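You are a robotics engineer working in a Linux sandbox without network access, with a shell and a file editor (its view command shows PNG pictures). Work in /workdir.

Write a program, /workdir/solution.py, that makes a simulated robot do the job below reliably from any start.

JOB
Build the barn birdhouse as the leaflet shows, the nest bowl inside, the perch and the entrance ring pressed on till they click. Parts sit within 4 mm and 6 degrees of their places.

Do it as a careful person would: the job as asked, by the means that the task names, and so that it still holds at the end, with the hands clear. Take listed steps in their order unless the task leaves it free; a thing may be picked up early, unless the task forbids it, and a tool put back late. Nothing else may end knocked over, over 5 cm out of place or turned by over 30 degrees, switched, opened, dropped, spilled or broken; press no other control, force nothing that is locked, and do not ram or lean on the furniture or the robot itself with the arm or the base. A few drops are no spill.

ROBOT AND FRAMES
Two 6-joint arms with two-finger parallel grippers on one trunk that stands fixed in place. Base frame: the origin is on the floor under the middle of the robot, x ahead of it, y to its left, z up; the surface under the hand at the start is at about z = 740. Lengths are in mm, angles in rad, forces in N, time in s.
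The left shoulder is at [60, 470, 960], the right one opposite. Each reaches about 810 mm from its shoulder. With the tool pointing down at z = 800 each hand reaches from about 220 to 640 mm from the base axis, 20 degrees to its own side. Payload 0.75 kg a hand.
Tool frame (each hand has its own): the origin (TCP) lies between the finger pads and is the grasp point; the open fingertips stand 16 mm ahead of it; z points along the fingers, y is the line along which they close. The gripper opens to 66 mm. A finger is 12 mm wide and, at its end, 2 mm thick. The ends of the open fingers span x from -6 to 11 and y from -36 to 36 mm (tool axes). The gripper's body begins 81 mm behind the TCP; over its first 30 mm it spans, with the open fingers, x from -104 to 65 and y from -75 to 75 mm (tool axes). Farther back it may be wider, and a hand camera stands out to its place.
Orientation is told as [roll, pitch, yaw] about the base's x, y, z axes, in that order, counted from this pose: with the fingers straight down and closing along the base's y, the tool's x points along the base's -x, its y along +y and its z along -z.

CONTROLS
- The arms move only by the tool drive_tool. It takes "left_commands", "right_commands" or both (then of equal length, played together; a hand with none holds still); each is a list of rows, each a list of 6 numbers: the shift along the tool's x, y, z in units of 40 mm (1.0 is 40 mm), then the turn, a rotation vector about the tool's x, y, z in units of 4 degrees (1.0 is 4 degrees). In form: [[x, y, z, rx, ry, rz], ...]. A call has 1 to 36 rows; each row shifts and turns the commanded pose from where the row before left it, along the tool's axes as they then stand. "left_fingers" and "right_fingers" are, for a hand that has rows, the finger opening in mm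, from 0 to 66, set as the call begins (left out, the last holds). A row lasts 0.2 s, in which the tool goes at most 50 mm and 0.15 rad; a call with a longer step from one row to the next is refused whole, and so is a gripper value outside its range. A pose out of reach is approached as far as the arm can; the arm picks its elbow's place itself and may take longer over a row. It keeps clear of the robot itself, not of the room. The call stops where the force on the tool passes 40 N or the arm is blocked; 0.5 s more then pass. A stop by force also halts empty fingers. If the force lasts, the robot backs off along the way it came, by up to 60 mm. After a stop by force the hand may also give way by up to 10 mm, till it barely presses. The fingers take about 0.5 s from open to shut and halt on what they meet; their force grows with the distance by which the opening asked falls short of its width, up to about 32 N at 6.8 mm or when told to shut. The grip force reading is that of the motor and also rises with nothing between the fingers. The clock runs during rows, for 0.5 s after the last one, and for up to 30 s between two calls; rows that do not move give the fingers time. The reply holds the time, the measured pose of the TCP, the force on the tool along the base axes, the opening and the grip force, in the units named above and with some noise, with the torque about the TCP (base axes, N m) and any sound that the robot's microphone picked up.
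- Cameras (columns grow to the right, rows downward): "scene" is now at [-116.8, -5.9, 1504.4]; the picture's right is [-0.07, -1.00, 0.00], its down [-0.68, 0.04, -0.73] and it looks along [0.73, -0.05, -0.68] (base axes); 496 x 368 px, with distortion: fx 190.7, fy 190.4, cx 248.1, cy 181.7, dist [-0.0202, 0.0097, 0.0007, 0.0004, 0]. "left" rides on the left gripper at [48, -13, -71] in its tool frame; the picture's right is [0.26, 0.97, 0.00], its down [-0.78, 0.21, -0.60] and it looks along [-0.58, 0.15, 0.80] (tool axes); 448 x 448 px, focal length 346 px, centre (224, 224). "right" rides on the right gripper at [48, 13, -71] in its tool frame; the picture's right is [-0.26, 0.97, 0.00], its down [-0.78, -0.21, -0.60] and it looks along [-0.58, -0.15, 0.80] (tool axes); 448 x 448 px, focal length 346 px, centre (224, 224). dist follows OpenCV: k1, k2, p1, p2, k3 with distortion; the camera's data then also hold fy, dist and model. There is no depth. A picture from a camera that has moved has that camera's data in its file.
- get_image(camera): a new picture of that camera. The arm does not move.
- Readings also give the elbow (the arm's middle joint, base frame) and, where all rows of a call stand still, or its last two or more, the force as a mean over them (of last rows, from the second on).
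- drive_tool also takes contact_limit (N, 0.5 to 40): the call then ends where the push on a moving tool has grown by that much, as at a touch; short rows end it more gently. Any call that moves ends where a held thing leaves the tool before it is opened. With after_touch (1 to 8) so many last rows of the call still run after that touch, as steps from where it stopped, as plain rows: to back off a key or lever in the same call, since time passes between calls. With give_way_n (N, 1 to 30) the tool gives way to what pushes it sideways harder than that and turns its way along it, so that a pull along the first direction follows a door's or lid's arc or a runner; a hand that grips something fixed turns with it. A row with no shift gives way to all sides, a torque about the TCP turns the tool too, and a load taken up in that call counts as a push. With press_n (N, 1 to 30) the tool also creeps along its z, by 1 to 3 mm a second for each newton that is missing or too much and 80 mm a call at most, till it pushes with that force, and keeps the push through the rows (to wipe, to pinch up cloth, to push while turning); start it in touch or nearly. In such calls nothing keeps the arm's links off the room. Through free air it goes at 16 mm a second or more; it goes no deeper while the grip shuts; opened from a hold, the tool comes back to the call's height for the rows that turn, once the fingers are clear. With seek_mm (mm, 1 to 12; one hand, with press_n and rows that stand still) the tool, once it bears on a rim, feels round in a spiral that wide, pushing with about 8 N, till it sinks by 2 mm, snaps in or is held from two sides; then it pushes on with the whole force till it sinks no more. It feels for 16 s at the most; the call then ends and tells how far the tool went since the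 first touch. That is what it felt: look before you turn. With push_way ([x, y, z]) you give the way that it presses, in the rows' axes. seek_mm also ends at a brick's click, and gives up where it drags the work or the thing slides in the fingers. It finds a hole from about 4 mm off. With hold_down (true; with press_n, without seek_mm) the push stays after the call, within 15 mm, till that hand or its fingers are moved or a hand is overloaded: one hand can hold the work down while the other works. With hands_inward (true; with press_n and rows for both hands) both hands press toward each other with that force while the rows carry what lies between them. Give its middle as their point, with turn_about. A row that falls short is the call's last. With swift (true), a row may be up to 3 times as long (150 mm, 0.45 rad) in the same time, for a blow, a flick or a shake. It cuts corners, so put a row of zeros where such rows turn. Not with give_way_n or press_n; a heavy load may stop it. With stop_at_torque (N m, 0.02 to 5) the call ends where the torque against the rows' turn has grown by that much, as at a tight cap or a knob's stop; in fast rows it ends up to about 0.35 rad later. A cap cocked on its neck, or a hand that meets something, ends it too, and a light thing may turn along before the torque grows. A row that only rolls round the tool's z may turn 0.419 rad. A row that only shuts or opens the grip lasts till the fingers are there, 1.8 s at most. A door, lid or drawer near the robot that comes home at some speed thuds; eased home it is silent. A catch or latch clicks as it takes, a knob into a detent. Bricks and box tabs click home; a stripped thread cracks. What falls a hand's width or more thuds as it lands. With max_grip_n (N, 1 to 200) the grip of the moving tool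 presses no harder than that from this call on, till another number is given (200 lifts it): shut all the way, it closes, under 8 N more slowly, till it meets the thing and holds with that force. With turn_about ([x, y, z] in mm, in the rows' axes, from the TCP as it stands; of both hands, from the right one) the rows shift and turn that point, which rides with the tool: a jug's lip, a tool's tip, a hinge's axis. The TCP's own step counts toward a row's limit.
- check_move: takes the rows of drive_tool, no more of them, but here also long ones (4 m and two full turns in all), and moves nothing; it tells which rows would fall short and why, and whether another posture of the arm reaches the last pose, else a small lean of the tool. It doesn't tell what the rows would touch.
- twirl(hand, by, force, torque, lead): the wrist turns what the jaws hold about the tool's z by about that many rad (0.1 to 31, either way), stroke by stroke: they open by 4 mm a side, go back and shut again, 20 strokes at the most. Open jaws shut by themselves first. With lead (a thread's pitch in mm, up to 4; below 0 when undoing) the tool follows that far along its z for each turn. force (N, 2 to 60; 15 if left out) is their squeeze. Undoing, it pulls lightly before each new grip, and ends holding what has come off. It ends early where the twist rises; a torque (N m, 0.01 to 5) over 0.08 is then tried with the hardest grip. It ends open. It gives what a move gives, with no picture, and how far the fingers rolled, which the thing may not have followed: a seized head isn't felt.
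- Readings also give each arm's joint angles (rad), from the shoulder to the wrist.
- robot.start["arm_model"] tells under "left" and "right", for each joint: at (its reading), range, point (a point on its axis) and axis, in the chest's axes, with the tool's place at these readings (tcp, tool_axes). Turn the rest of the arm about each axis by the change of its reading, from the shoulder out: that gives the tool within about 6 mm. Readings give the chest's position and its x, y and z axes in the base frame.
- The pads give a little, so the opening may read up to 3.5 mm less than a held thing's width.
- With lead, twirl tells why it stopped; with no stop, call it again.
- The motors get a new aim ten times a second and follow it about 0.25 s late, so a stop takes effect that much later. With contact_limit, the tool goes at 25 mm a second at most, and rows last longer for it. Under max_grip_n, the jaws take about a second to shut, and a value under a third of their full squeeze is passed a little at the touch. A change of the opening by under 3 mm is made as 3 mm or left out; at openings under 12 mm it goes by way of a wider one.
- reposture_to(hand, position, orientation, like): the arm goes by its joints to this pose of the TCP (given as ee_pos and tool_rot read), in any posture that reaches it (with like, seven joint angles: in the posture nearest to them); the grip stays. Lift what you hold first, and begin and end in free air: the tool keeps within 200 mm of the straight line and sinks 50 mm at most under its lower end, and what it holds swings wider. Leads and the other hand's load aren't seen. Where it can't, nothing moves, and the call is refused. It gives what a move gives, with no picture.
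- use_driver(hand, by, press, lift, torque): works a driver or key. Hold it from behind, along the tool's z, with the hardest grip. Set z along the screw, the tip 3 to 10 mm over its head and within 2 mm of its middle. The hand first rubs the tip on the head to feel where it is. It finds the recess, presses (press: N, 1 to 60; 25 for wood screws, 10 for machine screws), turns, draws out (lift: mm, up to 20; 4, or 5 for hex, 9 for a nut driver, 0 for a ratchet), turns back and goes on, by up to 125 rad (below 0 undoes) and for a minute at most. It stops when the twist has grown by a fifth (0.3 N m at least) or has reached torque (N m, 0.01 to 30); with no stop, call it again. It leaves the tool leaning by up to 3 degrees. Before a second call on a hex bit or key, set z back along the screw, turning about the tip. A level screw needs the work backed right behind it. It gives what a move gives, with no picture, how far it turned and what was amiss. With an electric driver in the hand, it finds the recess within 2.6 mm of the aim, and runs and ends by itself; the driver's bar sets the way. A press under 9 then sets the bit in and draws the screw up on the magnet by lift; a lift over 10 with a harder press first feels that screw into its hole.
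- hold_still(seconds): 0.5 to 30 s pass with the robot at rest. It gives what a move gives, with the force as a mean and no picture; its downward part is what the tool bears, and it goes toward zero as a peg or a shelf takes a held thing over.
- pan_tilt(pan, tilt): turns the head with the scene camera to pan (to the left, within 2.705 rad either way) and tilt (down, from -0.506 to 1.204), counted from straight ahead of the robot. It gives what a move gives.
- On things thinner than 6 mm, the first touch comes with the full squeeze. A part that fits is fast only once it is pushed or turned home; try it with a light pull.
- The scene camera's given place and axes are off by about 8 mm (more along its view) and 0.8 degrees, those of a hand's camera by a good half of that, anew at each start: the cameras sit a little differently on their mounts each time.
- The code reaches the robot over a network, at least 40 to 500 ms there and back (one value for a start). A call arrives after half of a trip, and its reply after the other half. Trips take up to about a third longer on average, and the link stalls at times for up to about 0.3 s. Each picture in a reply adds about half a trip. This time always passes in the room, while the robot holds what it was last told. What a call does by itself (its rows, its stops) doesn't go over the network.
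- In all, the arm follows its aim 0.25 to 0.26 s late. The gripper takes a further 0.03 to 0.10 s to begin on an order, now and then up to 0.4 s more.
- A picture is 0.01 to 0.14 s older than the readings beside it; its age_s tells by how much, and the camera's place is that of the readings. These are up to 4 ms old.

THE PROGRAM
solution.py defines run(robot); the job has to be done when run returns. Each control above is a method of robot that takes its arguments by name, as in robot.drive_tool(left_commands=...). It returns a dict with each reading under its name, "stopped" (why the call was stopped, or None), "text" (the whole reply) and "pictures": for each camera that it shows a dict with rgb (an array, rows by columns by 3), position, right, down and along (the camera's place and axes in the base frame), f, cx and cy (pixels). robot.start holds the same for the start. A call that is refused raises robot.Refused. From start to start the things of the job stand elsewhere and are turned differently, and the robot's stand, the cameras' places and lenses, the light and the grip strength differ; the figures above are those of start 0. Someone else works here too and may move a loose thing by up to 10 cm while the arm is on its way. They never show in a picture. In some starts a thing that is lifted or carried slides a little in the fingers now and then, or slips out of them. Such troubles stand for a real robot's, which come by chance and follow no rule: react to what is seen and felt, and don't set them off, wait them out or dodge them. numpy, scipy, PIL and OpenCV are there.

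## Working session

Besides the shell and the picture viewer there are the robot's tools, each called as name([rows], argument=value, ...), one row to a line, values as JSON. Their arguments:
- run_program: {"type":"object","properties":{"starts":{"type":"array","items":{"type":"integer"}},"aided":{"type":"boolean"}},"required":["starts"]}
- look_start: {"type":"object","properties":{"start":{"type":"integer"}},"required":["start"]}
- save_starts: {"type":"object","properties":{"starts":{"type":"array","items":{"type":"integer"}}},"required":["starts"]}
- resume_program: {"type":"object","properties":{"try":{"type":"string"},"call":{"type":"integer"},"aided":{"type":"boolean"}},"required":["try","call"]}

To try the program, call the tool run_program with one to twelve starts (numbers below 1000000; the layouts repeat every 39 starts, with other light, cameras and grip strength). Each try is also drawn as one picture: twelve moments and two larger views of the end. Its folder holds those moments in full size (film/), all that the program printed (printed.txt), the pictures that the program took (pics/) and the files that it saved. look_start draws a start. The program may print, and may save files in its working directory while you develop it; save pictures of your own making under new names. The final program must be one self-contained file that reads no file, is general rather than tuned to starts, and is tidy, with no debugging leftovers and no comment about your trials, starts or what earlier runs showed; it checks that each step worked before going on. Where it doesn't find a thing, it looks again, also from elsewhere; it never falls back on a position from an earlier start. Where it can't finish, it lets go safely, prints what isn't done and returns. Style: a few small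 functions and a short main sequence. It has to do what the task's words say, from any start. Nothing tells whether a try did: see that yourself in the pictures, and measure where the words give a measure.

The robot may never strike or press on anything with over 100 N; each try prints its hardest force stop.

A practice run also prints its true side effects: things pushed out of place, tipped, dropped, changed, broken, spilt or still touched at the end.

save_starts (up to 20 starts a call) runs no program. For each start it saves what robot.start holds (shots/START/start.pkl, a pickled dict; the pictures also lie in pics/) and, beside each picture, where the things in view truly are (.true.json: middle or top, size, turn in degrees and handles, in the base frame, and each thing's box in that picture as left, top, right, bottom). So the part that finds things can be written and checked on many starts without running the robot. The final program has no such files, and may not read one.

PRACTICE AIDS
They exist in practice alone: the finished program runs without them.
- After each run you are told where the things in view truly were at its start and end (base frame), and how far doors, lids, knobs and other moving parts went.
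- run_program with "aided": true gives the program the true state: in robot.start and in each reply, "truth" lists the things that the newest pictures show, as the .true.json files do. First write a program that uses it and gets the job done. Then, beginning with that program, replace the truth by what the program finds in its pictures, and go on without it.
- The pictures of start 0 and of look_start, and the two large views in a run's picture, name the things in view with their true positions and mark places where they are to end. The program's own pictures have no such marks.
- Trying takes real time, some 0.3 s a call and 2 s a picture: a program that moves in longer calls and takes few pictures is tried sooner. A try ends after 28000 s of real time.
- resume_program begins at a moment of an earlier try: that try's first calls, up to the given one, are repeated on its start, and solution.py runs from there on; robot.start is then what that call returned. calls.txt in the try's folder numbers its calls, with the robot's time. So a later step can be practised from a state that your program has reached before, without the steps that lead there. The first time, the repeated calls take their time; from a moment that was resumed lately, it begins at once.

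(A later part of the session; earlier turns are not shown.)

```bash
cd /workdir; cat src/s1*.py src/s2*.py src/s3*.py
```

```text
"""Builds the barn birdhouse with two arms and their hand cameras."""
import contextlib
import copy
import functools
import heapq
import itertools

import cv2
import numpy as np
from scipy.spatial.transform import Rotation

# ---------------------------------------------------------------- geometry

EYE = np.eye(4)
X, Y, Z = np.eye(3)
norm = np.linalg.norm
inv = np.linalg.inv


class Trouble(Exception):
    """A step did not work out."""


def pose(turn=np.eye(3), place=(0, 0, 0)):
    out = np.eye(4)
    out[:3, :3], out[:3, 3] = turn, place
    return out


def shift(*place):
    return pose(place=np.hstack(place))


def spin(axis, degrees):
    return pose(Rotation.from_rotvec(np.radians(degrees) * unit(axis)).as_matrix())


def unit(vector):
    return np.asarray(vector, float) / (norm(vector, axis=-1, keepdims=True) + 1e-12)


def carry(frame, points):
    return np.asarray(points, float) @ frame[:3, :3].T + frame[:3, 3]


def to_pose(twist):
    return pose(cv2.Rodrigues(np.array(twist[3:], float))[0], twist[:3])


def to_twist(frame):
    return np.r_[frame[:3, 3], Rotation.from_matrix(frame[:3, :3]).as_rotvec()]


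def about(point, motion):
    return shift(point) @ motion @ shift(-np.asarray(point, float))


def adjoint(frame):
    """Maps a small motion given in the frame to the same motion in its parent."""
    turn = frame[:3, :3]
    return np.block([[turn, np.cross(frame[:3, 3], turn.T).T], [np.zeros((3, 3)), turn]])


def gap(first, second):
    """Distance (mm) and angle (degrees) between two poses."""
    twist = to_twist(inv(first) @ second)
    return norm(twist[:3]), np.degrees(norm(twist[3:]))


def between(first, second, share):
    return first @ to_pose(to_twist(inv(first) @ second) * share)


def spread(mm, degrees):
    """Covariance of a pose from its standard deviations."""
    return np.diag(np.r_[np.ones(3) * mm, np.ones(3) * np.radians(degrees)] ** 2)


# ---------------------------------------------------------------- the kit's shapes

UPRIGHT = spin(X, 90)
SLOPE = 30
EAVE = np.array([58, 105.4])
UPHILL = np.array([-np.cos(np.radians(SLOPE)), np.sin(np.radians(SLOPE))])
OUTWARD = np.array([UPHILL[1], -UPHILL[0]])
NOTCH, HOLE, PEG, TAB = 123.5, 88.3, 46.3, 12.6


def rect(width, height, x=0, y=0):
    return np.array([[-1, -1], [1, -1], [1, 1], [-1, 1]]) * [width / 2, height / 2] + [x, y]


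def circle(radius, x=0, y=0, corners=28):
    angle = np.arange(corners) * 2 * np.pi / corners
    return np.c_[x + radius * np.cos(angle), y + radius * np.sin(angle)]


def mirrored(half):
    return np.vstack([half, (np.array(half) * [-1, 1])[::-1]])


def level(outline, z):
    return np.c_[outline, np.full(len(outline), float(z))]


class Shape:
    """Painted faces and sampled edges for the cameras, boxes for clearance."""

    def __init__(self, *boxes):
        self.faces, self.edges = [], np.zeros((0, 3, 3))
        self.boxes = np.array(boxes, float).reshape(-1, 2, 3)

    def edge(self, start, end, facing=np.zeros(3)):
        count = max(1, round(norm(end - start) / 2))
        points = start + np.outer((np.arange(count) + .5) / count, end - start)
        rows = np.stack(np.broadcast_arrays(points, unit(end - start), facing), 1)
        self.edges = np.concatenate([self.edges, rows])

    def loop(self, corners):
        for start, end in zip(corners, np.roll(corners, -1, 0)):
            self.edge(start, end)
        return self

    def face(self, outline, z, paint, frame=EYE, holes=()):
        loops = [carry(frame, level(loop, z)) for loop in [outline, *holes]]
        self.faces.append((loops, paint))
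        for corners in loops:
            self.loop(corners)
        return self

    def skirt(self, low, high, paint, frame=EYE):
        low, high = carry(frame, low), carry(frame, high)
        for i in range(len(low)):
            self.faces.append(([np.array([low[i - 1], low[i], high[i], high[i - 1]])], paint))
            before, after = unit(low[i - 1] - low[i - 2]), unit(low[i] - low[i - 1])
            rounded = before @ after > .9
            facing = unit(np.cross(before + after, high[i - 1] - low[i - 1]))
            self.edge(low[i - 1], high[i - 1], facing * rounded)
        return self

    def prism(self, outline, z0, z1, paint, side=None, frame=EYE, holes=(), ends=((), ())):
        self.face(outline, z0, paint, frame, [*holes, *ends[0]])
        self.face(outline, z1, paint, frame, [*holes, *ends[1]])
        for loop in [outline, *holes]:
            self.skirt(level(loop, z0), level(loop, z1), side or paint, frame)
        return self

    def pit(self, outline, z0, z1, paint):
        return self.skirt(level(outline, z0), level(outline, z1), paint).face(outline, z1, paint)

    def decal(self, outline, paint, layer=1, holes=()):
        for side in (-1, 1):
            self.face(outline, side * (4 + .03 * layer), paint, UPRIGHT, holes)
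        return self

    def hull(self):
        """Points on the boxes' surfaces, to test the clearance of a carried part."""
        grids = [itertools.product(*[np.linspace(a, b, 2 + int((b - a) / 14)) for a, b in box.T])
                 for box in self.boxes]
        return np.array(list(itertools.chain(*grids)))


def floor_shape():
    slots = [rect(72.7, 8.7, 0, s * 54) for s in (-1, 1)] + [rect(8.7, 56.7, s * 54) for s in (-1, 1)]
    shape = Shape([(-80, -100, -26), (80, 80, 0)])
    lawn, seat = rect(160, 180, 0, -10), circle(22.6)
    shape.face(lawn, 0, "green", holes=slots + [seat]).pit(lawn, 0, -26, "wood")
    for slot in slots:
        shape.pit(slot, 0, -13, "shade")
    shape.pit(seat, 0, -14, "wood").face(rect(100, 100), .03, "wood", holes=[seat])
    return shape.face(rect(32, 41.6, 0, -79.2), .03, "wood")


def wall_shape():
    outline = mirrored([(27, -TAB), (28, 1 - TAB), (28, 0), (49.5, 0), (49.5, 103.5)])
    shape = Shape([(-49.5, -4, 0), (49.5, 4, 103.5)], [(-28, -4, -TAB), (28, 4, 0)])
    shape.prism(outline, -4, 4, "red", "white", UPRIGHT).decal(rect(35, 35, 0, 60.4), "white")
    for a in (-1, 1):
        shape.decal(rect(4.2, 103.5, a * 47.4, 51.75), "white")
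        for b in (-1, 1):
            shape.decal(rect(14, 14, a * 8, 60.4 + b * 8), "navy", 2)
    return shape


def gable_shape(front):
    roof = [(0, 0), (17, 0), (17, 10), (18, 11), (31.7, 11), (32.7, 10), (32.7, 0), (58.3, 0)]
    half = [(35, -TAB), (36, 1 - TAB), (36, 0), (58, 0)]
    half += [EAVE + s * UPHILL + h * OUTWARD for s, h in roof] + [(7.5, NOTCH)]
    boxes = [[(-58, -4, 0), (58, 4, 108)], [(-36, -4, -TAB), (36, 4, 0)], [(-48, -4, 108), (48, 4, NOTCH)],
             [(7.5, -4, NOTCH), (40, 4, 133)], [(-40, -4, NOTCH), (-7.5, 4, 133)]]
    if front:
        boxes += [[(-16, -10, HOLE - 16), (16, -4, HOLE + 16)], [(-3, -13, PEG - 3), (3, -4, PEG + 3)]]
    holes = [circle(14, 0, HOLE)] if front else []
    shape = Shape(*boxes).prism(mirrored(half), -4, 4, "red", "white", UPRIGHT, holes)
    for side in (-1, 1):
        shape.decal(rect(4.6, 104, side * 55.7, 52), "white")
    if front:
        shape.prism(circle(17.1, 0, HOLE), 4.03, 10, "wood", frame=UPRIGHT, holes=holes)
        shape.prism(circle(3, 0, PEG, 16), 4.03, 12.8, "wood", frame=UPRIGHT)
    return shape


def panel_shape():
    holes = [rect(9.7, 16.3, side * 54.2, 4.2) for side in (-1, 1)]
    return Shape([(-76, -4, -37), (76, 4, 37)]).prism(rect(152, 74), -4, 4, "navy", None, UPRIGHT, holes)


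def beam_shape():
    shape = Shape([(-7, -76, 0), (7, 76, 24)], [(-7, -49, -4), (7, 49, 0)], [(-5, -5, 24), (5, 5, 35)])
    shape.prism(rect(14, 152), 0, 24, "white").pit(rect(14, 98), 0, -4, "white")
    return shape.prism(rect(10, 10), 24.03, 35, "wood")


def cupola_shape():
    socket = rect(10.8, 10.8)
    shape = Shape([(-14, -14, 0), (14, 14, 28)], [(-5, -5, 28), (5, 5, 35)])
    shape.prism(rect(28, 28), 0, 28, "white", ends=([socket], [])).pit(socket, 0, 11, "shade")
    return shape.prism(rect(10, 10), 28.03, 35, "wood")


def hat_shape():
    socket, slot = rect(10.6, 10.6), rect(12.8, 6.6)
    shape = Shape([(-19, -19, 0), (19, 19, 7.5)], [(-13, -13, 7.5), (13, 13, 23.5)])
    shape.prism(rect(38, 38), 0, 7.5, "teal", ends=([socket], [])).pit(socket, 0, 7.5, "deep")
    shape.prism(rect(26, 26), 7.53, 23.5, "teal", ends=([], [slot]))
    return shape.pit(slot, 23.5, 10.5, "deep")


def vane_shape():
    outline = [(4.2, -12.7), (6, -10.9), (6, 0), (9, 0), (9, 3.7), (7, 6.7), (16.5, 14.8), (17.8, 29),
               (23.6, 31.7), (16.7, 40.3), (11.5, 40.5), (7, 33), (4.2, 23.5), (-6, 24), (-13, 33),
               (-17.5, 38.7), (-25.4, 32.5), (-23.7, 18.3), (-14.8, 13.4), (-7, 6.7), (-9, 3.7), (-9, 0),
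               (-6, 0), (-6, -10.9), (-4.2, -12.7)]
    shape = Shape([(-25, -3, 13), (23, 3, 40)], [(-9, -3, 0), (9, 3, 13)], [(-6, -3, -12.7), (6, 3, 0)])
    return shape.prism(np.array(outline), -3, 3, "yellow", frame=UPRIGHT)


def ring_shape():
    shape = Shape([(-24, -10, -6), (24, 10, 6)], [(-10, -24, -6), (10, 24, 6)], [(-18, -18, -6), (18, 18, 6)])
    return shape.prism(circle(24), -6, 6, "white", holes=[circle(17.3)])


def perch_shape():
    rim, socket, cap = circle(6.5, corners=20), circle(3.3, corners=16), circle(5, corners=20)
    shape = Shape([(-6, -6, -18), (6, 6, 18)]).face(rim, -18, "yellow", holes=[socket])
    shape.skirt(level(rim, -18), level(rim, 16.5), "yellow").pit(socket, -18, -8, "ochre")
    return shape.skirt(level(rim, 16.5), level(cap, 18), "yellow").face(cap, 18, "yellow")


def bowl_shape():
    foot, rim, lining = circle(21.3), circle(27.8), circle(18.7)
    shape = Shape([(-26, -12, 13), (26, 12, 34)], [(-12, -26, 13), (12, 26, 34)], [(-20, -20, 0), (20, 20, 34)])
    shape.faces += Shape().skirt(level(lining, 5), level(rim * .96, 34.3), "brown").faces
    shape.skirt(level(foot, 13), level(foot, 0), "brown").face(lining, 5, "lining")
    return shape.skirt(level(foot, 13), level(rim, 34.3), "brown").loop(level(rim, 34.3))


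def finger_section(opening, side, z):
    """The four corners of a finger's cross-section at z in the tool's frame."""
    share = (16 - z) / 51
    back, front, inner, outer = np.array([-1.2, 8.8, 0, 1.8]) + share * np.array([-18.2, 10.1, 4.9, 22.6])
    corners = np.array([(back, inner), (front, inner), (front, outer), (back, outer)])
    return level((corners + [0, opening / 2]) * [1, side], z)


def fingers_shape(opening):
    shape = Shape()
    for side in (-1, 1):
        tip, middle, root = [finger_section(opening, side, z) for z in (16, -30, -62)]
        shape.skirt(tip, middle, "black").face(tip[:, :2], 16, "black")
        shape.faces += Shape().skirt(middle, root, "black").faces
    return shape


def board_shape():
    """The project board with its racks, and the leaflet behind it."""
    shape = Shape([(-170, -400, -6), (170, 400, 0)]).face(rect(340, 800), 0, "board")
    for name, size in RACKS.items():
        x, y = RACKED[name][:2, 3]
        shape.prism(rect(*size, x, y), .03, 12, "wood")
        shape.boxes = np.r_[shape.boxes, [level(rect(*size, x, y), 0)[[0, 2]] + [[0, 0, 0], [0, 0, 12]]]]
    steps = [[(near + 28 * k, -20 - half, 67 * k - 6), (400, half - 20, 67 * k + 61)]
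             for k in range(4) for near, half in ((200, 230), (218, 310))]
    shape.boxes = np.r_[shape.boxes, steps]
    return shape


def joined(frames):
    """One shape of several parts at these poses."""
    shape = Shape()
    for name, frame in frames.items():
        part = SHAPES[name]
        shape.faces += [([carry(frame, loop) for loop in loops], paint) for loops, paint in part.faces]
        shape.edges = np.r_[shape.edges, part.edges @ frame[:3, :3].T + np.outer([1, 0, 0], frame[:3, 3])]
    return shape


TABLE, BOARD = 740, 746
RACKED = {name: shift(x, y, z) @ spin(Z, yaw) for name, x, y, z, yaw in [
    ("far wall", 30, 322, TAB, -90), ("near wall", 30, 178, TAB, -90),
    ("flower gable", 130, 325, TAB, -90), ("front gable", 130, 180, TAB, -90),
    ("first panel", 60, -255, 37, -90), ("second panel", 130, -255, 37, -90), ("vane", -25, -202, 12.7, 90)]}
RACKS = {"far wall": (20, 68), "near wall": (20, 68), "flower gable": (20, 84), "front gable": (20, 84),
         "first panel": (20, 164), "second panel": (20, 164), "vane": (18, 24)}
SHAPES = {
    "floor": floor_shape(), "bowl": bowl_shape(), "far wall": wall_shape(), "near wall": wall_shape(),
    "flower gable": gable_shape(False), "front gable": gable_shape(True), "perch": perch_shape(),
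    "ring": ring_shape(), "beam": beam_shape(), "first panel": panel_shape(), "second panel": panel_shape(),
    "cupola": cupola_shape(), "hat": hat_shape(), "vane": vane_shape(), "board": board_shape()}

# ---------------------------------------------------------------- pictures

# Mean and spread of a paint's log brightness, log(red / green) and log(blue / green) on a face that looks up.
PAINTS = {
    "any": ((4.7, .17, -.25), (.8, .4, .4)),
    "board": ((4.85, .21, -.28), (.27, .045, .05)),
    "table": ((5.15, .15, -.26), (.25, .045, .06)),
    "wood": ((5.12, .19, -.33), (.32, .06, .08)),
    "white": ((5.36, .05, -.1), (.32, .05, .06)),
    "red": ((4.75, 1.05, -.33), (.35, .28, .16)),
    "green": ((4.65, -.49, -.74), (.33, .16, .18)),
    "teal": ((4.75, -.7, .02), (.33, .28, .11)),
    "deep": ((4.05, -.95, .06), (.4, .5, .15)),
    "yellow": ((4.92, .31, -1.08), (.33, .14, .3)),
    "ochre": ((4.2, .35, -.9), (.45, .2, .4)),
    "brown": ((4.48, .32, -.4), (.3, .09, .12)),
    "lining": ((4.3, .21, -.19), (.33, .07, .09)),
    "navy": ((4.38, .02, .05), (.33, .08, .12)),
    "shade": ((4.42, -.05, -.41), (.4, .3, .14)),
    "black": ((4.15, .05, -.07), (.38, .06, .08)),
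}
PAINT = {name: i for i, name in enumerate(PAINTS)}
MEAN, SPREAD = np.array(list(PAINTS.values()), np.float32).transpose(1, 0, 2)
PLAIN = np.array([PAINT[paint] for paint in "any board table white green teal yellow navy lining".split()]
                 + [PAINT[paint] + .5 for paint in "wood red teal yellow brown black".split()])
SIDELONG = np.float32([-.6, .08, -.09])


def expected(paint):
    """A paint's colour. The paint number's fraction grows as its face turns away from the light."""
    whole = np.asarray(paint).astype(int)
    return MEAN[whole] + SIDELONG * np.float32(2 * (paint - whole))[..., None]


def likeness(tint, paint):
    return np.exp(-.25 * (((tint - expected(paint)) / SPREAD[np.asarray(paint).astype(int)]) ** 2).sum(-1))


class Picture:
    """A camera's picture with its lens and the colour features."""

    def __init__(self, data, cast):
        self.rgb = data["rgb"]
        self.size = np.array(self.rgb.shape[1::-1])
        self.focal, self.centre = data["f"], np.array([data["cx"], data["cy"]]) - .5
        axes = np.c_[data["right"], data["down"], data["along"]]
        self.told = pose(Rotation.from_matrix(axes).as_matrix(), data["position"])
        self.light = ((self.rgb / 255) ** 2.2).astype(np.float32)
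        red, green, blue = cv2.split(cv2.GaussianBlur(self.rgb.astype(np.float32), (0, 0), .7) + 8)
        self.tint = np.log(np.dstack([(red + green + blue) / 3, red / green, blue / green])) - np.float32(cast)

    def classes(self):
        """The likeliest paint of each pixel."""
        odds = [likeness(self.tint, paint) ** 2 / SPREAD[int(paint)].prod() for paint in PLAIN]
        return PLAIN.astype(int)[np.argmax(odds, 0)]

    def project(self, points):
        return points[..., :2] / np.maximum(points[..., 2:], 3) * self.focal + self.centre

    def rays(self, pixels):
        flat = (np.asarray(pixels, float) - self.centre) / self.focal
        return np.concatenate([flat, np.ones_like(flat[..., :1])], -1)

    def inside(self, pixels, margin):
        return ((pixels > margin) & (pixels < self.size - 1 - margin)).all(-1)

    def render(self, items, onto=None):
        """Nearness (1 / depth) and paint of each pixel for shapes posed in the camera's frame."""
        near, paints = np.zeros((2, *self.size[::-1]), np.float32) if onto is None else np.array(onto)
        for shape, frame in items:
            for loops, paint in shape.faces:
                loops = [carry(frame, loop) for loop in loops]
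                depths, pixels = loops[0][:, 2], [self.project(loop) for loop in loops]
                low = np.maximum(np.floor(pixels[0].min(0)), 0).astype(int)
                high = np.minimum(np.ceil(pixels[0].max(0)) + 1, self.size).astype(int)
                if depths.max() < 5 or (high <= low).any():
                    continue
                moment = loops[0].T @ np.roll(loops[0], -1, 0)
                normal = (moment - moment.T)[[1, 2, 0], [2, 0, 1]]
                normal /= normal @ loops[0][0] + 1e-9
                dim = np.clip(1.001 + unit(normal) @ self.told[2, :3], 0, 1.3) / 2
                mask = np.zeros((high - low)[::-1], np.uint8)
                cv2.fillPoly(mask, [np.int32((loop - low) * 16) for loop in pixels], 1, shift=4)
                u, v = [(np.arange(low[k], high[k]) - self.centre[k]) * normal[k] / self.focal for k in (0, 1)]
                value = np.clip(u + v[:, None] + normal[2], 1 / depths.max(), 1 / max(depths.min(), 5))
                window = np.s_[low[1]:high[1], low[0]:high[0]]
                front = (mask > 0) & (value > near[window])
                near[window][front], paints[window][front] = value[front], PAINT[paint] + dim
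        return near, paints


def sample(image, pixels, way=cv2.INTER_LINEAR):
    pixels = pixels.astype(np.float32)
    return cv2.remap(image, pixels[..., 0], pixels[..., 1], way, borderMode=cv2.BORDER_REPLICATE)


class Outline:
    """The visible edges of a posed shape, and how well the picture bears them out nearby."""

    def __init__(self, picture, shape, frame, backdrop, most=360):
        near, paints = picture.render([(shape, frame)], backdrop)
        self.shown, self.paints = near > backdrop[0], paints
        points, along, facing = shape.edges.transpose(1, 0, 2)
        seen = carry(frame, points)
        pixels = picture.project(seen)
        tangent = picture.project(carry(frame, points + along * .1)) - pixels
        farthest = sample(cv2.erode(near, np.ones((3, 3))), pixels[None], cv2.INTER_NEAREST)[0]
        keep = (seen[:, 2] > 20) & picture.inside(pixels, 4) & (farthest * (seen[:, 2] - .7) < 1)
        keep &= np.abs((facing @ frame[:3, :3].T * unit(seen)).sum(1)) < .12
        keep &= norm(tangent, axis=1) * seen[:, 2] > .025 * picture.focal
        keep = np.flatnonzero(keep)
        keep = keep[::1 + len(keep) // most]
        self.picture, self.count = picture, len(keep)
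        self.points, self.pixels, self.depth = points[keep], pixels[keep], seen[keep, 2]
        self.normal = unit(tangent[keep])[:, ::-1] * [-1, 1]
        if self.count:
            sides = self.pixels[:, None] + self.normal[:, None] * np.array([[-2.2], [2.2]])
            self.sides = sample(paints, sides, cv2.INTER_NEAREST)
            self.unlike = np.abs(self.sides[:, 0] - self.sides[:, 1]) > .2
        across = (np.c_[self.normal, -(self.normal * picture.rays(self.pixels)[:, :2]).sum(1)]
                  * picture.focal / self.depth[:, None]) @ frame[:3, :3]
        self.slope = np.c_[across, np.cross(self.points, across)]

    def scan(self, reach):
        """Scores half-pixel steps across every edge sample."""
        self.steps = np.arange(-reach - 2.5, reach + 2.51, .5)
        line = self.pixels[:, None] + self.normal[:, None] * self.steps[:, None]
        aside = self.normal[:, None, ::-1] * [1, -1]
        light = sum(sample(self.picture.light, line + k * aside, cv2.INTER_CUBIC) for k in (-1, 0, 1)) / 3
        tint = sample(self.picture.tint, line)
        self.steps = self.steps[5:-5]
        self.rise = norm(light[:, 6:-4] - light[:, 4:-6], axis=2)
        contrast = self.rise / (norm(light[:, 5:-5], axis=2) + .03)
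        left, right = self.sides[:, :1], self.sides[:, 1:]
        before, after = tint[:, :-10], tint[:, 10:]
        fits = (likeness(before, left) + .1) * (likeness(after, right) + .1)
        swapped = likeness(before, right) * likeness(after, left)
        self.score = np.tanh(contrast / .12) ** 2 * fits ** .5 * fits / (fits + swapped * self.unlike[:, None])
        peak = np.zeros_like(self.rise, bool)
        peak[:, 1:-1] = (self.rise[:, 1:-1] >= self.rise[:, 2:]) & (self.rise[:, 1:-1] > self.rise[:, :-2])
        self.score *= peak

    def support(self, offsets, blur):
        """Mean score of each row of pixel offsets, forgiving errors of about blur pixels."""
        soft = self.score.copy()
        for k in range(1, min(int(5 * blur), len(self.steps) - 1) + 1):
            fade = np.exp(-.5 * (k / 2 / blur) ** 2)
            soft[:, k:] = np.maximum(soft[:, k:], self.score[:, :-k] * fade)
            soft[:, :-k] = np.maximum(soft[:, :-k], self.score[:, k:] * fade)
        index = np.clip(np.rint((offsets - self.steps[0]) * 2).astype(int), 0, len(self.steps) - 1)
        return soft[np.arange(self.count), index].mean(-1)

    def nearest(self, offsets, blur):
        """Offset and score of the best edge near the expected offset of every sample."""
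        rows = np.arange(self.count)
        weighed = self.score * np.exp(-.5 * ((self.steps - offsets[:, None]) / blur) ** 2)
        best = np.clip(weighed.argmax(1), 1, len(self.steps) - 2)
        a, b, c = [self.rise[rows, best + k] for k in (-1, 0, 1)]
        fine = np.clip(.25 * (a - c) / np.minimum(a - 2 * b + c, -1e-9), -.25, .25)
        return self.steps[best] + fine, self.score[rows, best]


def search(outline, mean, cover, rng):
    """The likeliest small motion of the shape, by sampling ever more narrowly."""
    centre, width, penalty = mean, cover * 1.3, inv(cover) * .6 / min(outline.count, 120)
    for _ in range(6):
        draws = rng.multivariate_normal(centre, width, 700, method="eigh")
        blur = np.sqrt(np.mean(((outline.slope @ width) * outline.slope).sum(1)))
        value = outline.support(draws @ outline.slope.T, np.clip(blur * .35, .7, 4))
        value -= (((draws - mean) @ penalty) * (draws - mean)).sum(1) * .25
        best = draws[np.argsort(-value)[:25]]
        centre, width = best[:12].mean(0), np.cov(best.T) * .9 + width * .08
        if blur < 1.5:
            break
    return centre


def polish(outline, twist, mean, cover):
    """Least squares on the nearest edges. Gives the motion and the picture's share of the equations."""
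    error = np.hypot(.35, .17 * outline.picture.focal / outline.depth)
    for blur in (2, 1.5, 1, 1):
        found, score = outline.nearest(outline.slope @ twist, blur)
        miss = (found - outline.slope @ twist) / (error * blur * 1.2)
        weight = np.minimum(score * 2, 1) / (1 + miss ** 2) ** 2
        scaled = outline.slope.T * weight / error ** 2 / max(1, weight.sum() / 40)
        matrix, vector = scaled @ outline.slope, scaled @ found
        twist = np.linalg.solve(matrix + inv(cover), vector + inv(cover) @ mean)
    contrast = norm(np.diff(expected(outline.sides), axis=1)[:, 0] / [.7, .4, .4], axis=1)
    telling = np.clip(contrast ** 2, .15, 1)
    return twist, matrix, vector, (score * np.exp(-.25 * miss ** 2)) @ telling / telling.sum()


class Fit:
    """A shape's pose in the camera's frame, refined on the picture from an uncertain guess."""

    def __init__(self, picture, shape, guess, cover, backdrop, start=np.zeros(6)):
        self.frame, self.quality, self.count, self.surprise, self.fill = guess @ to_pose(start), 0, 0, 0, 0
        rng, width = np.random.default_rng(0), cover / (8 if start.any() else 1)
        for turn in range(3):
            outline = Outline(picture, shape, self.frame, backdrop)
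            self.count = outline.count
            if outline.count < 8:
                self.quality = 0
                return
            doubt = np.sqrt(((outline.slope @ width) * outline.slope).sum(1))
            outline.scan(int(np.clip(np.percentile(doubt, 90) * 3 + 3, 4, 40)))
            mean = to_twist(inv(self.frame) @ guess)
            twist = search(outline, np.zeros(6), width, rng) if doubt.mean() > .8 else np.zeros(6)
            twist, self.matrix, vector, self.quality = polish(outline, twist, mean, cover)
            self.vector = vector - self.matrix @ twist
            self.frame = self.frame @ to_pose(twist)
            moved = np.abs(outline.slope @ twist).mean()
            width = inv(inv(cover) + self.matrix / (1 + moved ** 2 * 4))
            if moved < .7:
                break
        self.fill = likeness(picture.tint[outline.shown], outline.paints[outline.shown]).sum() / (outline.shown.sum() + 1)
        offset = to_twist(inv(guess) @ self.frame)
        self.surprise = np.sqrt(offset @ inv(cover) @ offset)
```

```bash
cd /workdir; cat src/s4*.py src/s5*.py src/s6*.py
```

```text
# ---------------------------------------------------------------- the arms' kinematics

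HANDS = ("left", "right")
OTHER = dict(zip(HANDS, HANDS[::-1]))
SHOULDER = {"left": np.array([60, 470, 959.9]), "right": np.array([60, -470, 959.9])}
UPPER, FORE, HAND = 305.94, 300, 199.7
DOWN = np.diag([-1., 1, -1])
PAD = np.array([3.8, 0, 10])
# Joints: heading, upper arm from the vertical, elbow bend, forearm roll, wrist bend, tool roll.
LOWEST = np.array([-2, -1.2, .47, -2.95, .25, -2.95])
HIGHEST = np.array([2, 1.37, 2.5, 2.95, 2.1, 2.95])
LEVERS = np.array([500, 500, 350, 150, 200, 60])
# Spheres (x, y, z, radius) round the gripper's rail, its camera housings and the wrist.
BODY = np.array([(x, y, -88, 22) for x in (-12, 10) for y in (-62, -37, -12, 12, 37, 62)] + [
    (x, y, z, 22) for x, z in ((-103, -112), (-78, -121), (-48, -121)) for y in (-14, 14)] + [
    (52, -14, -78, 19), (52, 14, -78, 19), (30, 0, -90, 20), (-6, 0, -118, 36), (0, 0, -160, 37), (0, 0, -200, 38)], float)


def swivel(axis, angles):
    cross = np.cross(np.eye(3), axis)
    angles = np.asarray(angles)[..., None, None]
    return np.eye(3) + np.sin(angles) * cross + (1 - np.cos(angles)) * (cross @ cross)


def chain(hand, joints):
    """Orientations of the six links, and the places of elbow and wrist."""
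    links = list(itertools.accumulate(
        [swivel(axis, joints[..., k]) for k, axis in enumerate((Z, Y, Y, Z, Y, Z))], np.matmul))
    elbow = SHOULDER[hand] + links[1][..., 2] * UPPER
    return links, elbow, elbow + links[2][..., 2] * FORE


def forward(hand, joints):
    links, _, wrist = chain(hand, joints)
    tool = np.zeros(joints.shape[:-1] + (4, 4)) + EYE
    tool[..., :3, :3], tool[..., :3, 3] = links[5], wrist + links[5][..., 2] * HAND
    return tool


def backward(hand, tool):
    tool = np.asarray(tool)
    x, y, z = np.moveaxis(tool[..., :3, 3] - tool[..., :3, 2] * HAND - SHOULDER[hand], -1, 0)
    bend = np.arccos(np.clip((x * x + y * y + z * z - UPPER ** 2 - FORE ** 2) / (2 * UPPER * FORE), -1, 1))
    heading = np.arctan2(y, x)
    lift = np.arctan2(np.hypot(x, y), z) - np.arctan2(FORE * np.sin(bend), UPPER + FORE * np.cos(bend))
    rest = swivel(Y, -lift - bend) @ swivel(Z, -heading) @ tool[..., :3, :3]
    return np.stack([heading, lift, bend, np.arctan2(rest[..., 1, 2], rest[..., 0, 2]),
                     np.arccos(np.clip(rest[..., 2, 2], -1, 1)),
                     np.arctan2(rest[..., 2, 1], -rest[..., 2, 0])], -1)


def screws(hand, joints):
    """Motion of the tool (at the base frame's origin) for a small turn of each joint."""
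    links, elbow, wrist = chain(hand, joints)
    axes = np.array([link[:, k] for link, k in zip(links, (2, 1, 1, 2, 1, 2))])
    return np.c_[np.cross([SHOULDER[hand]] * 2 + [elbow] + [wrist] * 3, axes), axes].T


def leeway(joints):
    """How far the joints are from their limits; negative when out of reach."""
    return np.minimum(joints - LOWEST, HIGHEST - joints).min(-1)


def spheres(hand, joints, opening):
    """Centres and radii of spheres that cover an arm, for rows of joint angles."""
    fingers = np.vstack([finger_section(opening, side, z) for side in (-1, 1) for z in (16, 8, 0, -10, -22, -36, -52, -70)])
    links, elbow, wrist = chain(hand, joints)
    local = np.vstack([fingers, BODY[:, :3]]) + [0, 0, HAND]
    arm = [wrist + (elbow - wrist) * share for share in (.17, .35, .55, .77, 1)]
    centres = np.concatenate([wrist[:, None] + local @ links[5].transpose(0, 2, 1), np.stack(arm, 1)], 1)
    return centres, np.r_[np.where(fingers[:, 2] > 12, -2.5, 0), BODY[:, 3], 36, 38, 38, 38, 45]

# ---------------------------------------------------------------- what is where

JOINT_DOUBT = np.array([.015, .008, .01, .035, .03, .035])
TRUNK = [(shift(-60, 0, 805), np.array([230, 600, 35]))] + [
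    (shift(*SHOULDER[hand][:2], 920), np.array([75, 75, 90])) for hand in HANDS]


class World:
    """A Kalman filter over the joints' zero errors, the cameras' mounts and the poses of all things."""

    def __init__(self):
        names = [*HANDS, "left eye", "right eye", "scene eye", *SHAPES]
        self.slot = {name: slice(6 * i, 6 * i + 6) for i, name in enumerate(names)}
        self.state, self.cover = np.zeros(6 * len(names)), np.zeros((6 * len(names),) * 2)
        self.parent, self.base, self.read, self.opening, self.blocked = {}, {}, {}, {}, []
        for hand in HANDS:
            self.cover[self.slot[hand], self.slot[hand]] = np.diag(JOINT_DOUBT ** 2)

    def put(self, name, parent, frame, cover, twist=0):
        slot = self.slot[name]
        self.parent[name], self.base[name], self.state[slot] = parent, frame, twist
        self.cover[slot] = self.cover[:, slot] = 0
        self.cover[slot, slot] = cover

    def loosen(self, name, cover):
        self.cover[self.slot[name], self.slot[name]] += cover

    def slack(self, name):
        """How a thing may have slid: in the fingers, in its seat or on the board."""
        holder = self.parent[name]
        if holder in HANDS:
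            move, cover = adjoint(self.pose(holder, name) @ shift(PAD)), spread((1, .2, 1), (1.5, 2, .6))
        elif "wall" in name or "gable" in name or holder == "board" and name in RACKED:
            move, cover = adjoint(shift(0, 0, SHAPES[name].boxes[:, 0, 2].min() + 8)), spread(.3, (1, .4, .3))
        else:
            move = adjoint(pose(self.pose(name, holder)[:3, :3].T))
            cover = spread((.35, 1, .35), .6) if holder == "floor" else spread((1, 1, .1), (.1, .1, .8))
        return move @ cover @ move.T

    def slacken(self, name, scale=1):
        """Allows for a small slide since the last look; a mounted part stays near its seat."""
        if self.parent[name] == "floor":
            for values in (self.state, self.cover, self.cover.T):
                values[self.slot[name]] *= .8
        self.loosen(name, self.slack(name) * scale ** 2)

    def forget(self, name):
        self.parent.pop(name, None)

    def known(self):
        return [name for name in SHAPES if name in self.parent and self.parent[name] in (None, *HANDS, *self.parent)]

    def joints(self, hand):
        return self.read[hand] + self.state[self.slot[hand]]

    def shape(self, name):
        return fingers_shape(self.opening[name]) if name in HANDS else SHAPES[name]

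    def locate(self, name):
        """The pose in the base frame, and how it moves with the state."""
        slope = np.zeros((6, len(self.state)))
        if name is None:
            return EYE, slope
        if name in HANDS:
            slope[:, self.slot[name]] = screws(name, self.joints(name))
            return forward(name, self.joints(name)), slope
        frame, slope = self.locate(self.parent[name])
        frame = frame @ self.base[name] @ to_pose(self.state[self.slot[name]])
        slope[:, self.slot[name]] = adjoint(frame)
        return frame, slope

    def pose(self, name, within=None):
        return inv(self.locate(within)[0]) @ self.locate(name)[0]

    def relate(self, name, within):
        (frame, slope), (outer, outer_slope) = self.locate(name), self.locate(within)
        return inv(outer) @ frame, adjoint(inv(frame)) @ (slope - outer_slope)

    def doubt(self, name, within):
        slope = self.relate(name, within)[1]
        return slope @ self.cover @ slope.T + spread(.12, .07)

    def fuse(self, name, eye, fit):
        start = self.state.copy()
        for _ in range(3):
            frame, slope = self.relate(name, eye)
            miss = to_twist(inv(frame) @ fit.frame) + slope @ (self.state - start)
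            gain = self.cover @ slope.T @ inv(np.eye(6) + fit.matrix @ self.doubt(name, eye))
            self.state = start + gain @ (fit.matrix @ miss + fit.vector)
        self.cover -= gain @ fit.matrix @ slope @ self.cover
        self.cover = (self.cover + self.cover.T) / 2

    def obstacles(self, ignore=(), ground=True):
        """Inverse poses and half sizes of all boxes, with or without the board's top."""
        boxes = list(TRUNK)
        for name in self.known():
            if name not in ignore:
                frame = self.pose(name)
                boxes += [(frame @ shift(box.mean(0)), (box[1] - box[0]) / 2)
                          for box in SHAPES[name].boxes[name == "board" and not ground:]]
        return inv(np.array([frame for frame, _ in boxes])), np.array([half for _, half in boxes])


def distances(points, obstacles, ground=True):
    """Distance of each point from the nearest box or the table; negative inside."""
    frames, halves = obstacles
    flat = points.reshape(-1, 3).astype(np.float32)
    out = flat[:, 2] - TABLE * ground
    for frame, half in zip(frames.astype(np.float32), halves.astype(np.float32)):
        beyond = np.abs(flat @ frame[:3, :3].T + frame[:3, 3]) - half
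        outside = np.maximum(beyond, 0)
        inside = np.minimum(np.maximum(np.maximum(beyond[:, 0], beyond[:, 1]), beyond[:, 2]), 0)
        out = np.minimum(out, np.sqrt(np.einsum("ij,ij->i", outside, outside)) + inside)
    return out.reshape(points.shape[:-1])


class Room:
    """The free space for one arm, with the other arm and all things as they stand."""

    def __init__(self, world, hand, ignore=(), rival=None):
        self.hand, other = hand, OTHER[hand]
        self.obstacles = world.obstacles(ignore)
        centres, radii = spheres(other, np.array([world.joints(other) if rival is None else rival]), world.opening[other])
        self.rival = centres[0], np.maximum(radii, 5)

    def free(self, points):
        centres, radii = self.rival
        squares = (points ** 2).sum(-1)[..., None] - 2 * points @ centres.T + (centres ** 2).sum(-1)
        return np.minimum(distances(points, self.obstacles), (np.sqrt(np.abs(squares)) - radii).min(-1))

    def clearance(self, joints, opening, load=None, nimble=1):
        """Least clearance of the arm and of the points that it carries, for each row of joint angles.

        That of the fingers, which need less, counts nimble times."""
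        joints = np.atleast_2d(joints)
        centres, radii = spheres(self.hand, joints, opening)
        if load is not None:
            tools = forward(self.hand, joints)
            centres = np.concatenate([centres, load @ tools[:, :3, :3].transpose(0, 2, 1) + tools[:, None, :3, 3]], 1)
            radii = np.r_[radii, np.zeros(len(load))]
        return ((self.free(centres) - radii) * np.where(radii > 0, 1, nimble)).min(1)

# ---------------------------------------------------------------- moving an arm

PARK = {"left": np.array([-.25, -.45, 1.95, 0, 1.45, 0]), "right": np.array([.25, -.45, 1.95, 0, 1.45, 0])}
DRAG = np.array([2.5, 16.8, 6.6, 2.3, 3.6, 2.6]) / 1000
ROW_UNITS = np.repeat([40, np.radians(4)], 3)
OPEN = 66
GRIPPING, WEIGHTS = shift(PAD) @ spin(X, 180), np.array([1, 1, .3, 18, 18, 18])


def read_pose(reply, hand):
    turn = Rotation.from_euler("xyz", reply[hand + "_tool_rot"]).as_matrix()
    return pose(turn @ DOWN, reply[hand + "_ee_pos"])


def rows_between(first, second, mm):
    """Joint rows from the first posture (left out) to the second, about mm apart."""
    count = 1 + int(np.abs((second - first) * LEVERS.clip(300)).max() / mm)
    return np.linspace(first, second, count + 1)[1:]


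def route(room, start, goal, opening, load=None, margin=22):
    """Postures joined by straight joint moves that keep clear of everything."""
    ends = np.minimum(room.clearance([start, goal], opening, load) - 2, margin)

    def passable(first, second):
        rows = rows_between(first, second, 22)
        need = [end + .1 * norm((rows - joints) * LEVERS, axis=1) for end, joints in zip(ends, (start, goal))]
        need = np.minimum(np.minimum(*need), margin)
        return all((room.clearance(rows[k::3], opening, load) >= need[k::3]).all() for k in range(min(3, len(rows)))[::-1])

    def raised(joints):
        tool = forward(room.hand, joints)
        ways = [Z * 60, Z * 140, Z * 50 - tool[:3, 2] * 50, Z * 110 - tool[:3, 2] * 90, -tool[:3, 2] * 70]
        return [*backward(room.hand, [shift(way) @ tool for way in ways]), joints - [0, .15, 0, 0, 0, 0],
                joints - [0, .4, -.15, 0, 0, 0]]

    rng = np.random.default_rng(0)
    vias = raised(start) + raised(goal) + [PARK[room.hand]]
    vias += [start + (goal - start) * rng.uniform(0, 1, 6) + rng.normal([0, -.3, .1, 0, 0, 0], .25) for _ in range(30)]
    vias = [via for via in vias if leeway(via) > 0 and room.clearance(via, opening, load)[0] > 8]
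    nodes = np.array([start, goal] + vias)
    length = norm((nodes[:, None] - nodes) * LEVERS, axis=2) + 40
    queue, done = [(length[0, 1], 0, [0])], set()
    while queue:
        _, cost, way = heapq.heappop(queue)
        if way[-1] in done or len(way) > 1 and not passable(nodes[way[-2]], nodes[way[-1]]):
            continue
        if way[-1] == 1:
            return nodes[way]
        done.add(way[-1])
        for node in set(range(len(nodes))) - done:
            total = cost + length[way[-1], node]
            heapq.heappush(queue, (total + length[node, 1], total, way + [node]))
    if margin > 8:
        return route(room, start, goal, opening, load, margin - 8)
    raise Trouble(f"the {room.hand} arm finds no free way")


class Arm:
    """Drives one arm in true joint angles, making up for the friction in its soft joints."""

    def __init__(self, robot, world, hand):
        self.robot, self.world, self.hand = robot, world, hand
        self.sag, self.drag, self.sense = np.array([0, -.004, -.001, 0, 0, 0]), DRAG, np.zeros(6)
        self.command, self.load = read_pose(robot.start, hand), None
        self.note(robot.start)
        self.aim = self.joints()

    def joints(self):
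        return self.world.joints(self.hand)

    def tool(self):
        return forward(self.hand, self.joints())

    def note(self, reply):
        for hand in HANDS:
            self.world.read[hand] = backward(hand, read_pose(reply, hand))
            self.world.opening[hand] = reply[hand + "_gripper_width"]
        self.reply = reply

    def send(self, commands, fingers=None):
        """Plays rows of commanded joint angles."""
        zero = self.joints() - self.world.read[self.hand]
        poses, rows = [self.command], []
        for target in forward(self.hand, np.atleast_2d(commands) - zero):
            mm, degrees = gap(poses[-1], target)
            for left in range(1 + int(max(mm / 46, degrees / 8.2)), 0, -1):
                rows.append(np.rint(to_twist(inv(poses[-1]) @ target) / left / ROW_UNITS * 400) / 400)
                poses.append(poses[-1] @ to_pose(rows[-1] * ROW_UNITS))
        grip = {} if fingers is None else {self.hand + "_fingers": float(fingers)}
        self.heard = ""
        for first in range(0, len(rows), 36):
            chunk = np.array(rows[first:first + 36]).tolist()
            self.note(self.robot.drive_tool(**{self.hand + "_commands": chunk}, **grip))
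            self.heard += str(self.reply.get("heard", ""))
            self.command = poses[first + len(chunk)]
            if self.reply["stopped"]:
                self.command, self.aim = read_pose(self.reply, self.hand), self.joints()
                self.sense = np.zeros(6)
                raise Trouble(f"the {self.hand} arm was stopped")
            if "out of reach" in self.reply["text"]:
                self.command, self.aim = read_pose(self.reply, self.hand), self.joints()
                raise Trouble(f"the {self.hand} arm fell short")

    def lead(self, joints):
        """The command that takes the joints on to these angles, across their dead bands."""
        moving = np.abs(joints - self.aim) * LEVERS > .2
        self.sense, self.aim = np.where(moving, [np.sign(joints - self.aim), joints], [self.sense, self.aim])
        return joints + self.sag + self.sense * self.drag

    def learn(self, goal):
        """Corrects sag and drag by where the joints came to rest after a free move."""
        short = np.clip(goal - self.joints(), -.02, .02)
        self.sag = self.sag + short * [.35, .6, .4, .35, .35, .3]
        self.drag = np.clip(self.drag + np.clip(short * self.sense, -.004, .004) * .1, DRAG * .4, DRAG * 1.7)

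    def follow(self, rows, fingers=None, free=True):
        """Plays rows of joint angles. A move in touch goes on from the last aim, a free one from where the arm is."""
        if free:
            self.aim, self.sense = self.joints(), np.zeros(6)
        commands = [self.lead(joints) for joints in rows]
        self.send(commands + commands[-1:], fingers)
        if free:
            self.learn(rows[-1])

    def supple(self, tools, tip, weights):
        """Joint rows for tool poses with the sticky shoulder at rest; the other joints keep the tip on its way."""
        rows = backward(self.hand, tools)
        slope = weights[:, None] * (adjoint(inv(tools[-1] @ tip)) @ screws(self.hand, rows[-1]))
        way = np.insert(-np.linalg.lstsq(np.delete(slope, 1, 1), slope[:, 1], rcond=None)[0], 1, 1)
        give = .04 / np.abs(way).max()
        return rows + np.outer(np.clip(self.joints()[1] - rows[:, 1], -give, give), way)

    def settle(self, tool, within, tip=GRIPPING, weights=WEIGHTS):
        """Runs up to a pose along the tip's axis, again and again till the tip (in the tool's frame) is in place."""
        def miss(joints):
            return to_twist(inv(tool @ tip) @ forward(self.hand, joints) @ tip)
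        tools = np.array([tool @ tip @ shift(0, 0, back) @ inv(tip) for back in (4, 4, 2, 0)])
        for limit in within * np.linspace(1, 1.8, 7):
            rows = self.supple(tools, tip, weights)
            resting = norm(miss(rows[-1]) * weights) < limit * .6 and abs(rows[-1, 1] - self.joints()[1]) < .0003
            self.follow(rows if resting else backward(self.hand, tools[-1:]))
            log('      settle', int(resting), miss(self.joints()) * [1, 1, 1, 57, 57, 57], round(1000 * (self.joints() - backward(self.hand, tool))[1], 1))
            if norm(miss(self.joints()) * weights) < limit * (resting or within > .7) or norm(miss(self.joints())[:3]) > 7:
                return

    def line(self, tool, mm):
        distance, degrees = gap(self.tool(), tool)
        count = 1 + int(max(distance, degrees * 3) / mm)
        rows = backward(self.hand, [between(self.tool(), tool, (k + 1) / count) for k in range(count)])
        if leeway(rows).min() < -.07 or np.abs(np.diff(np.r_[[self.joints()], rows], axis=0)).max() > .6:
            raise Trouble(f"the {self.hand} arm can't go straight there")
        return rows

    def glide(self, tool, mm=10, fingers=None, free=True):
        self.follow(self.line(tool, mm), fingers, free)

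    def haul(self, way):
        """Draws what the hand grips along a way, leading the soft arm by as much as it takes."""
        start, lead = self.tool(), np.zeros(3)
        for _ in range(9):
            miss = start[:3, 3] + way - self.tool()[:3, 3]
            log('      haul', miss, lead, self.reply[self.hand + '_ft_force'])
            if miss @ unit(way) < 4:
                return
            leads = np.linspace(lead, lead + unit(miss) * min(norm(miss), 16), 6)[1:]
            self.follow(backward(self.hand, [shift(lead) @ start for lead in leads]), free=False)
            lead = leads[-1]

    def carried(self):
        return carry(self.world.pose(self.load, self.hand), HULLS[self.load]) if self.load else None

    def travel(self, goal, fingers=None):
        """Goes round everything to a posture; after a stop by force it goes on more slowly."""
        opening = max(self.world.opening[self.hand], fingers or 0)
        for pace in np.array([1, .5, .3]) * {None: 38, "floor": 20}.get(self.load, 28):
            way = route(Room(self.world, self.hand, [self.load]), self.joints(), goal, opening, self.carried())
            rows = np.vstack([rows_between(a, b, pace * min(a[2], b[2], 1)) for a, b in zip(way, way[1:])])
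            braking = [rows[-2] * (1 - share) + rows[-1] * share for share in (.65, .9, 1)] if len(rows) > 1 else rows
            with contextlib.suppress(Trouble):
                return self.follow(np.vstack([rows[:-1], braking]), fingers)
        raise Trouble(f"the {self.hand} arm is held up")

    def park(self):
        if norm((self.joints() - PARK[self.hand]) * LEVERS) > 40:
            self.travel(PARK[self.hand])

    def grip(self, opening):
        self.aim, self.sense = self.joints(), np.zeros(6)
        self.send([self.aim + self.sag] * 4, opening)
        return self.world.opening[self.hand]


HULLS = {name: shape.hull() for name, shape in SHAPES.items() if name != "board"}
```

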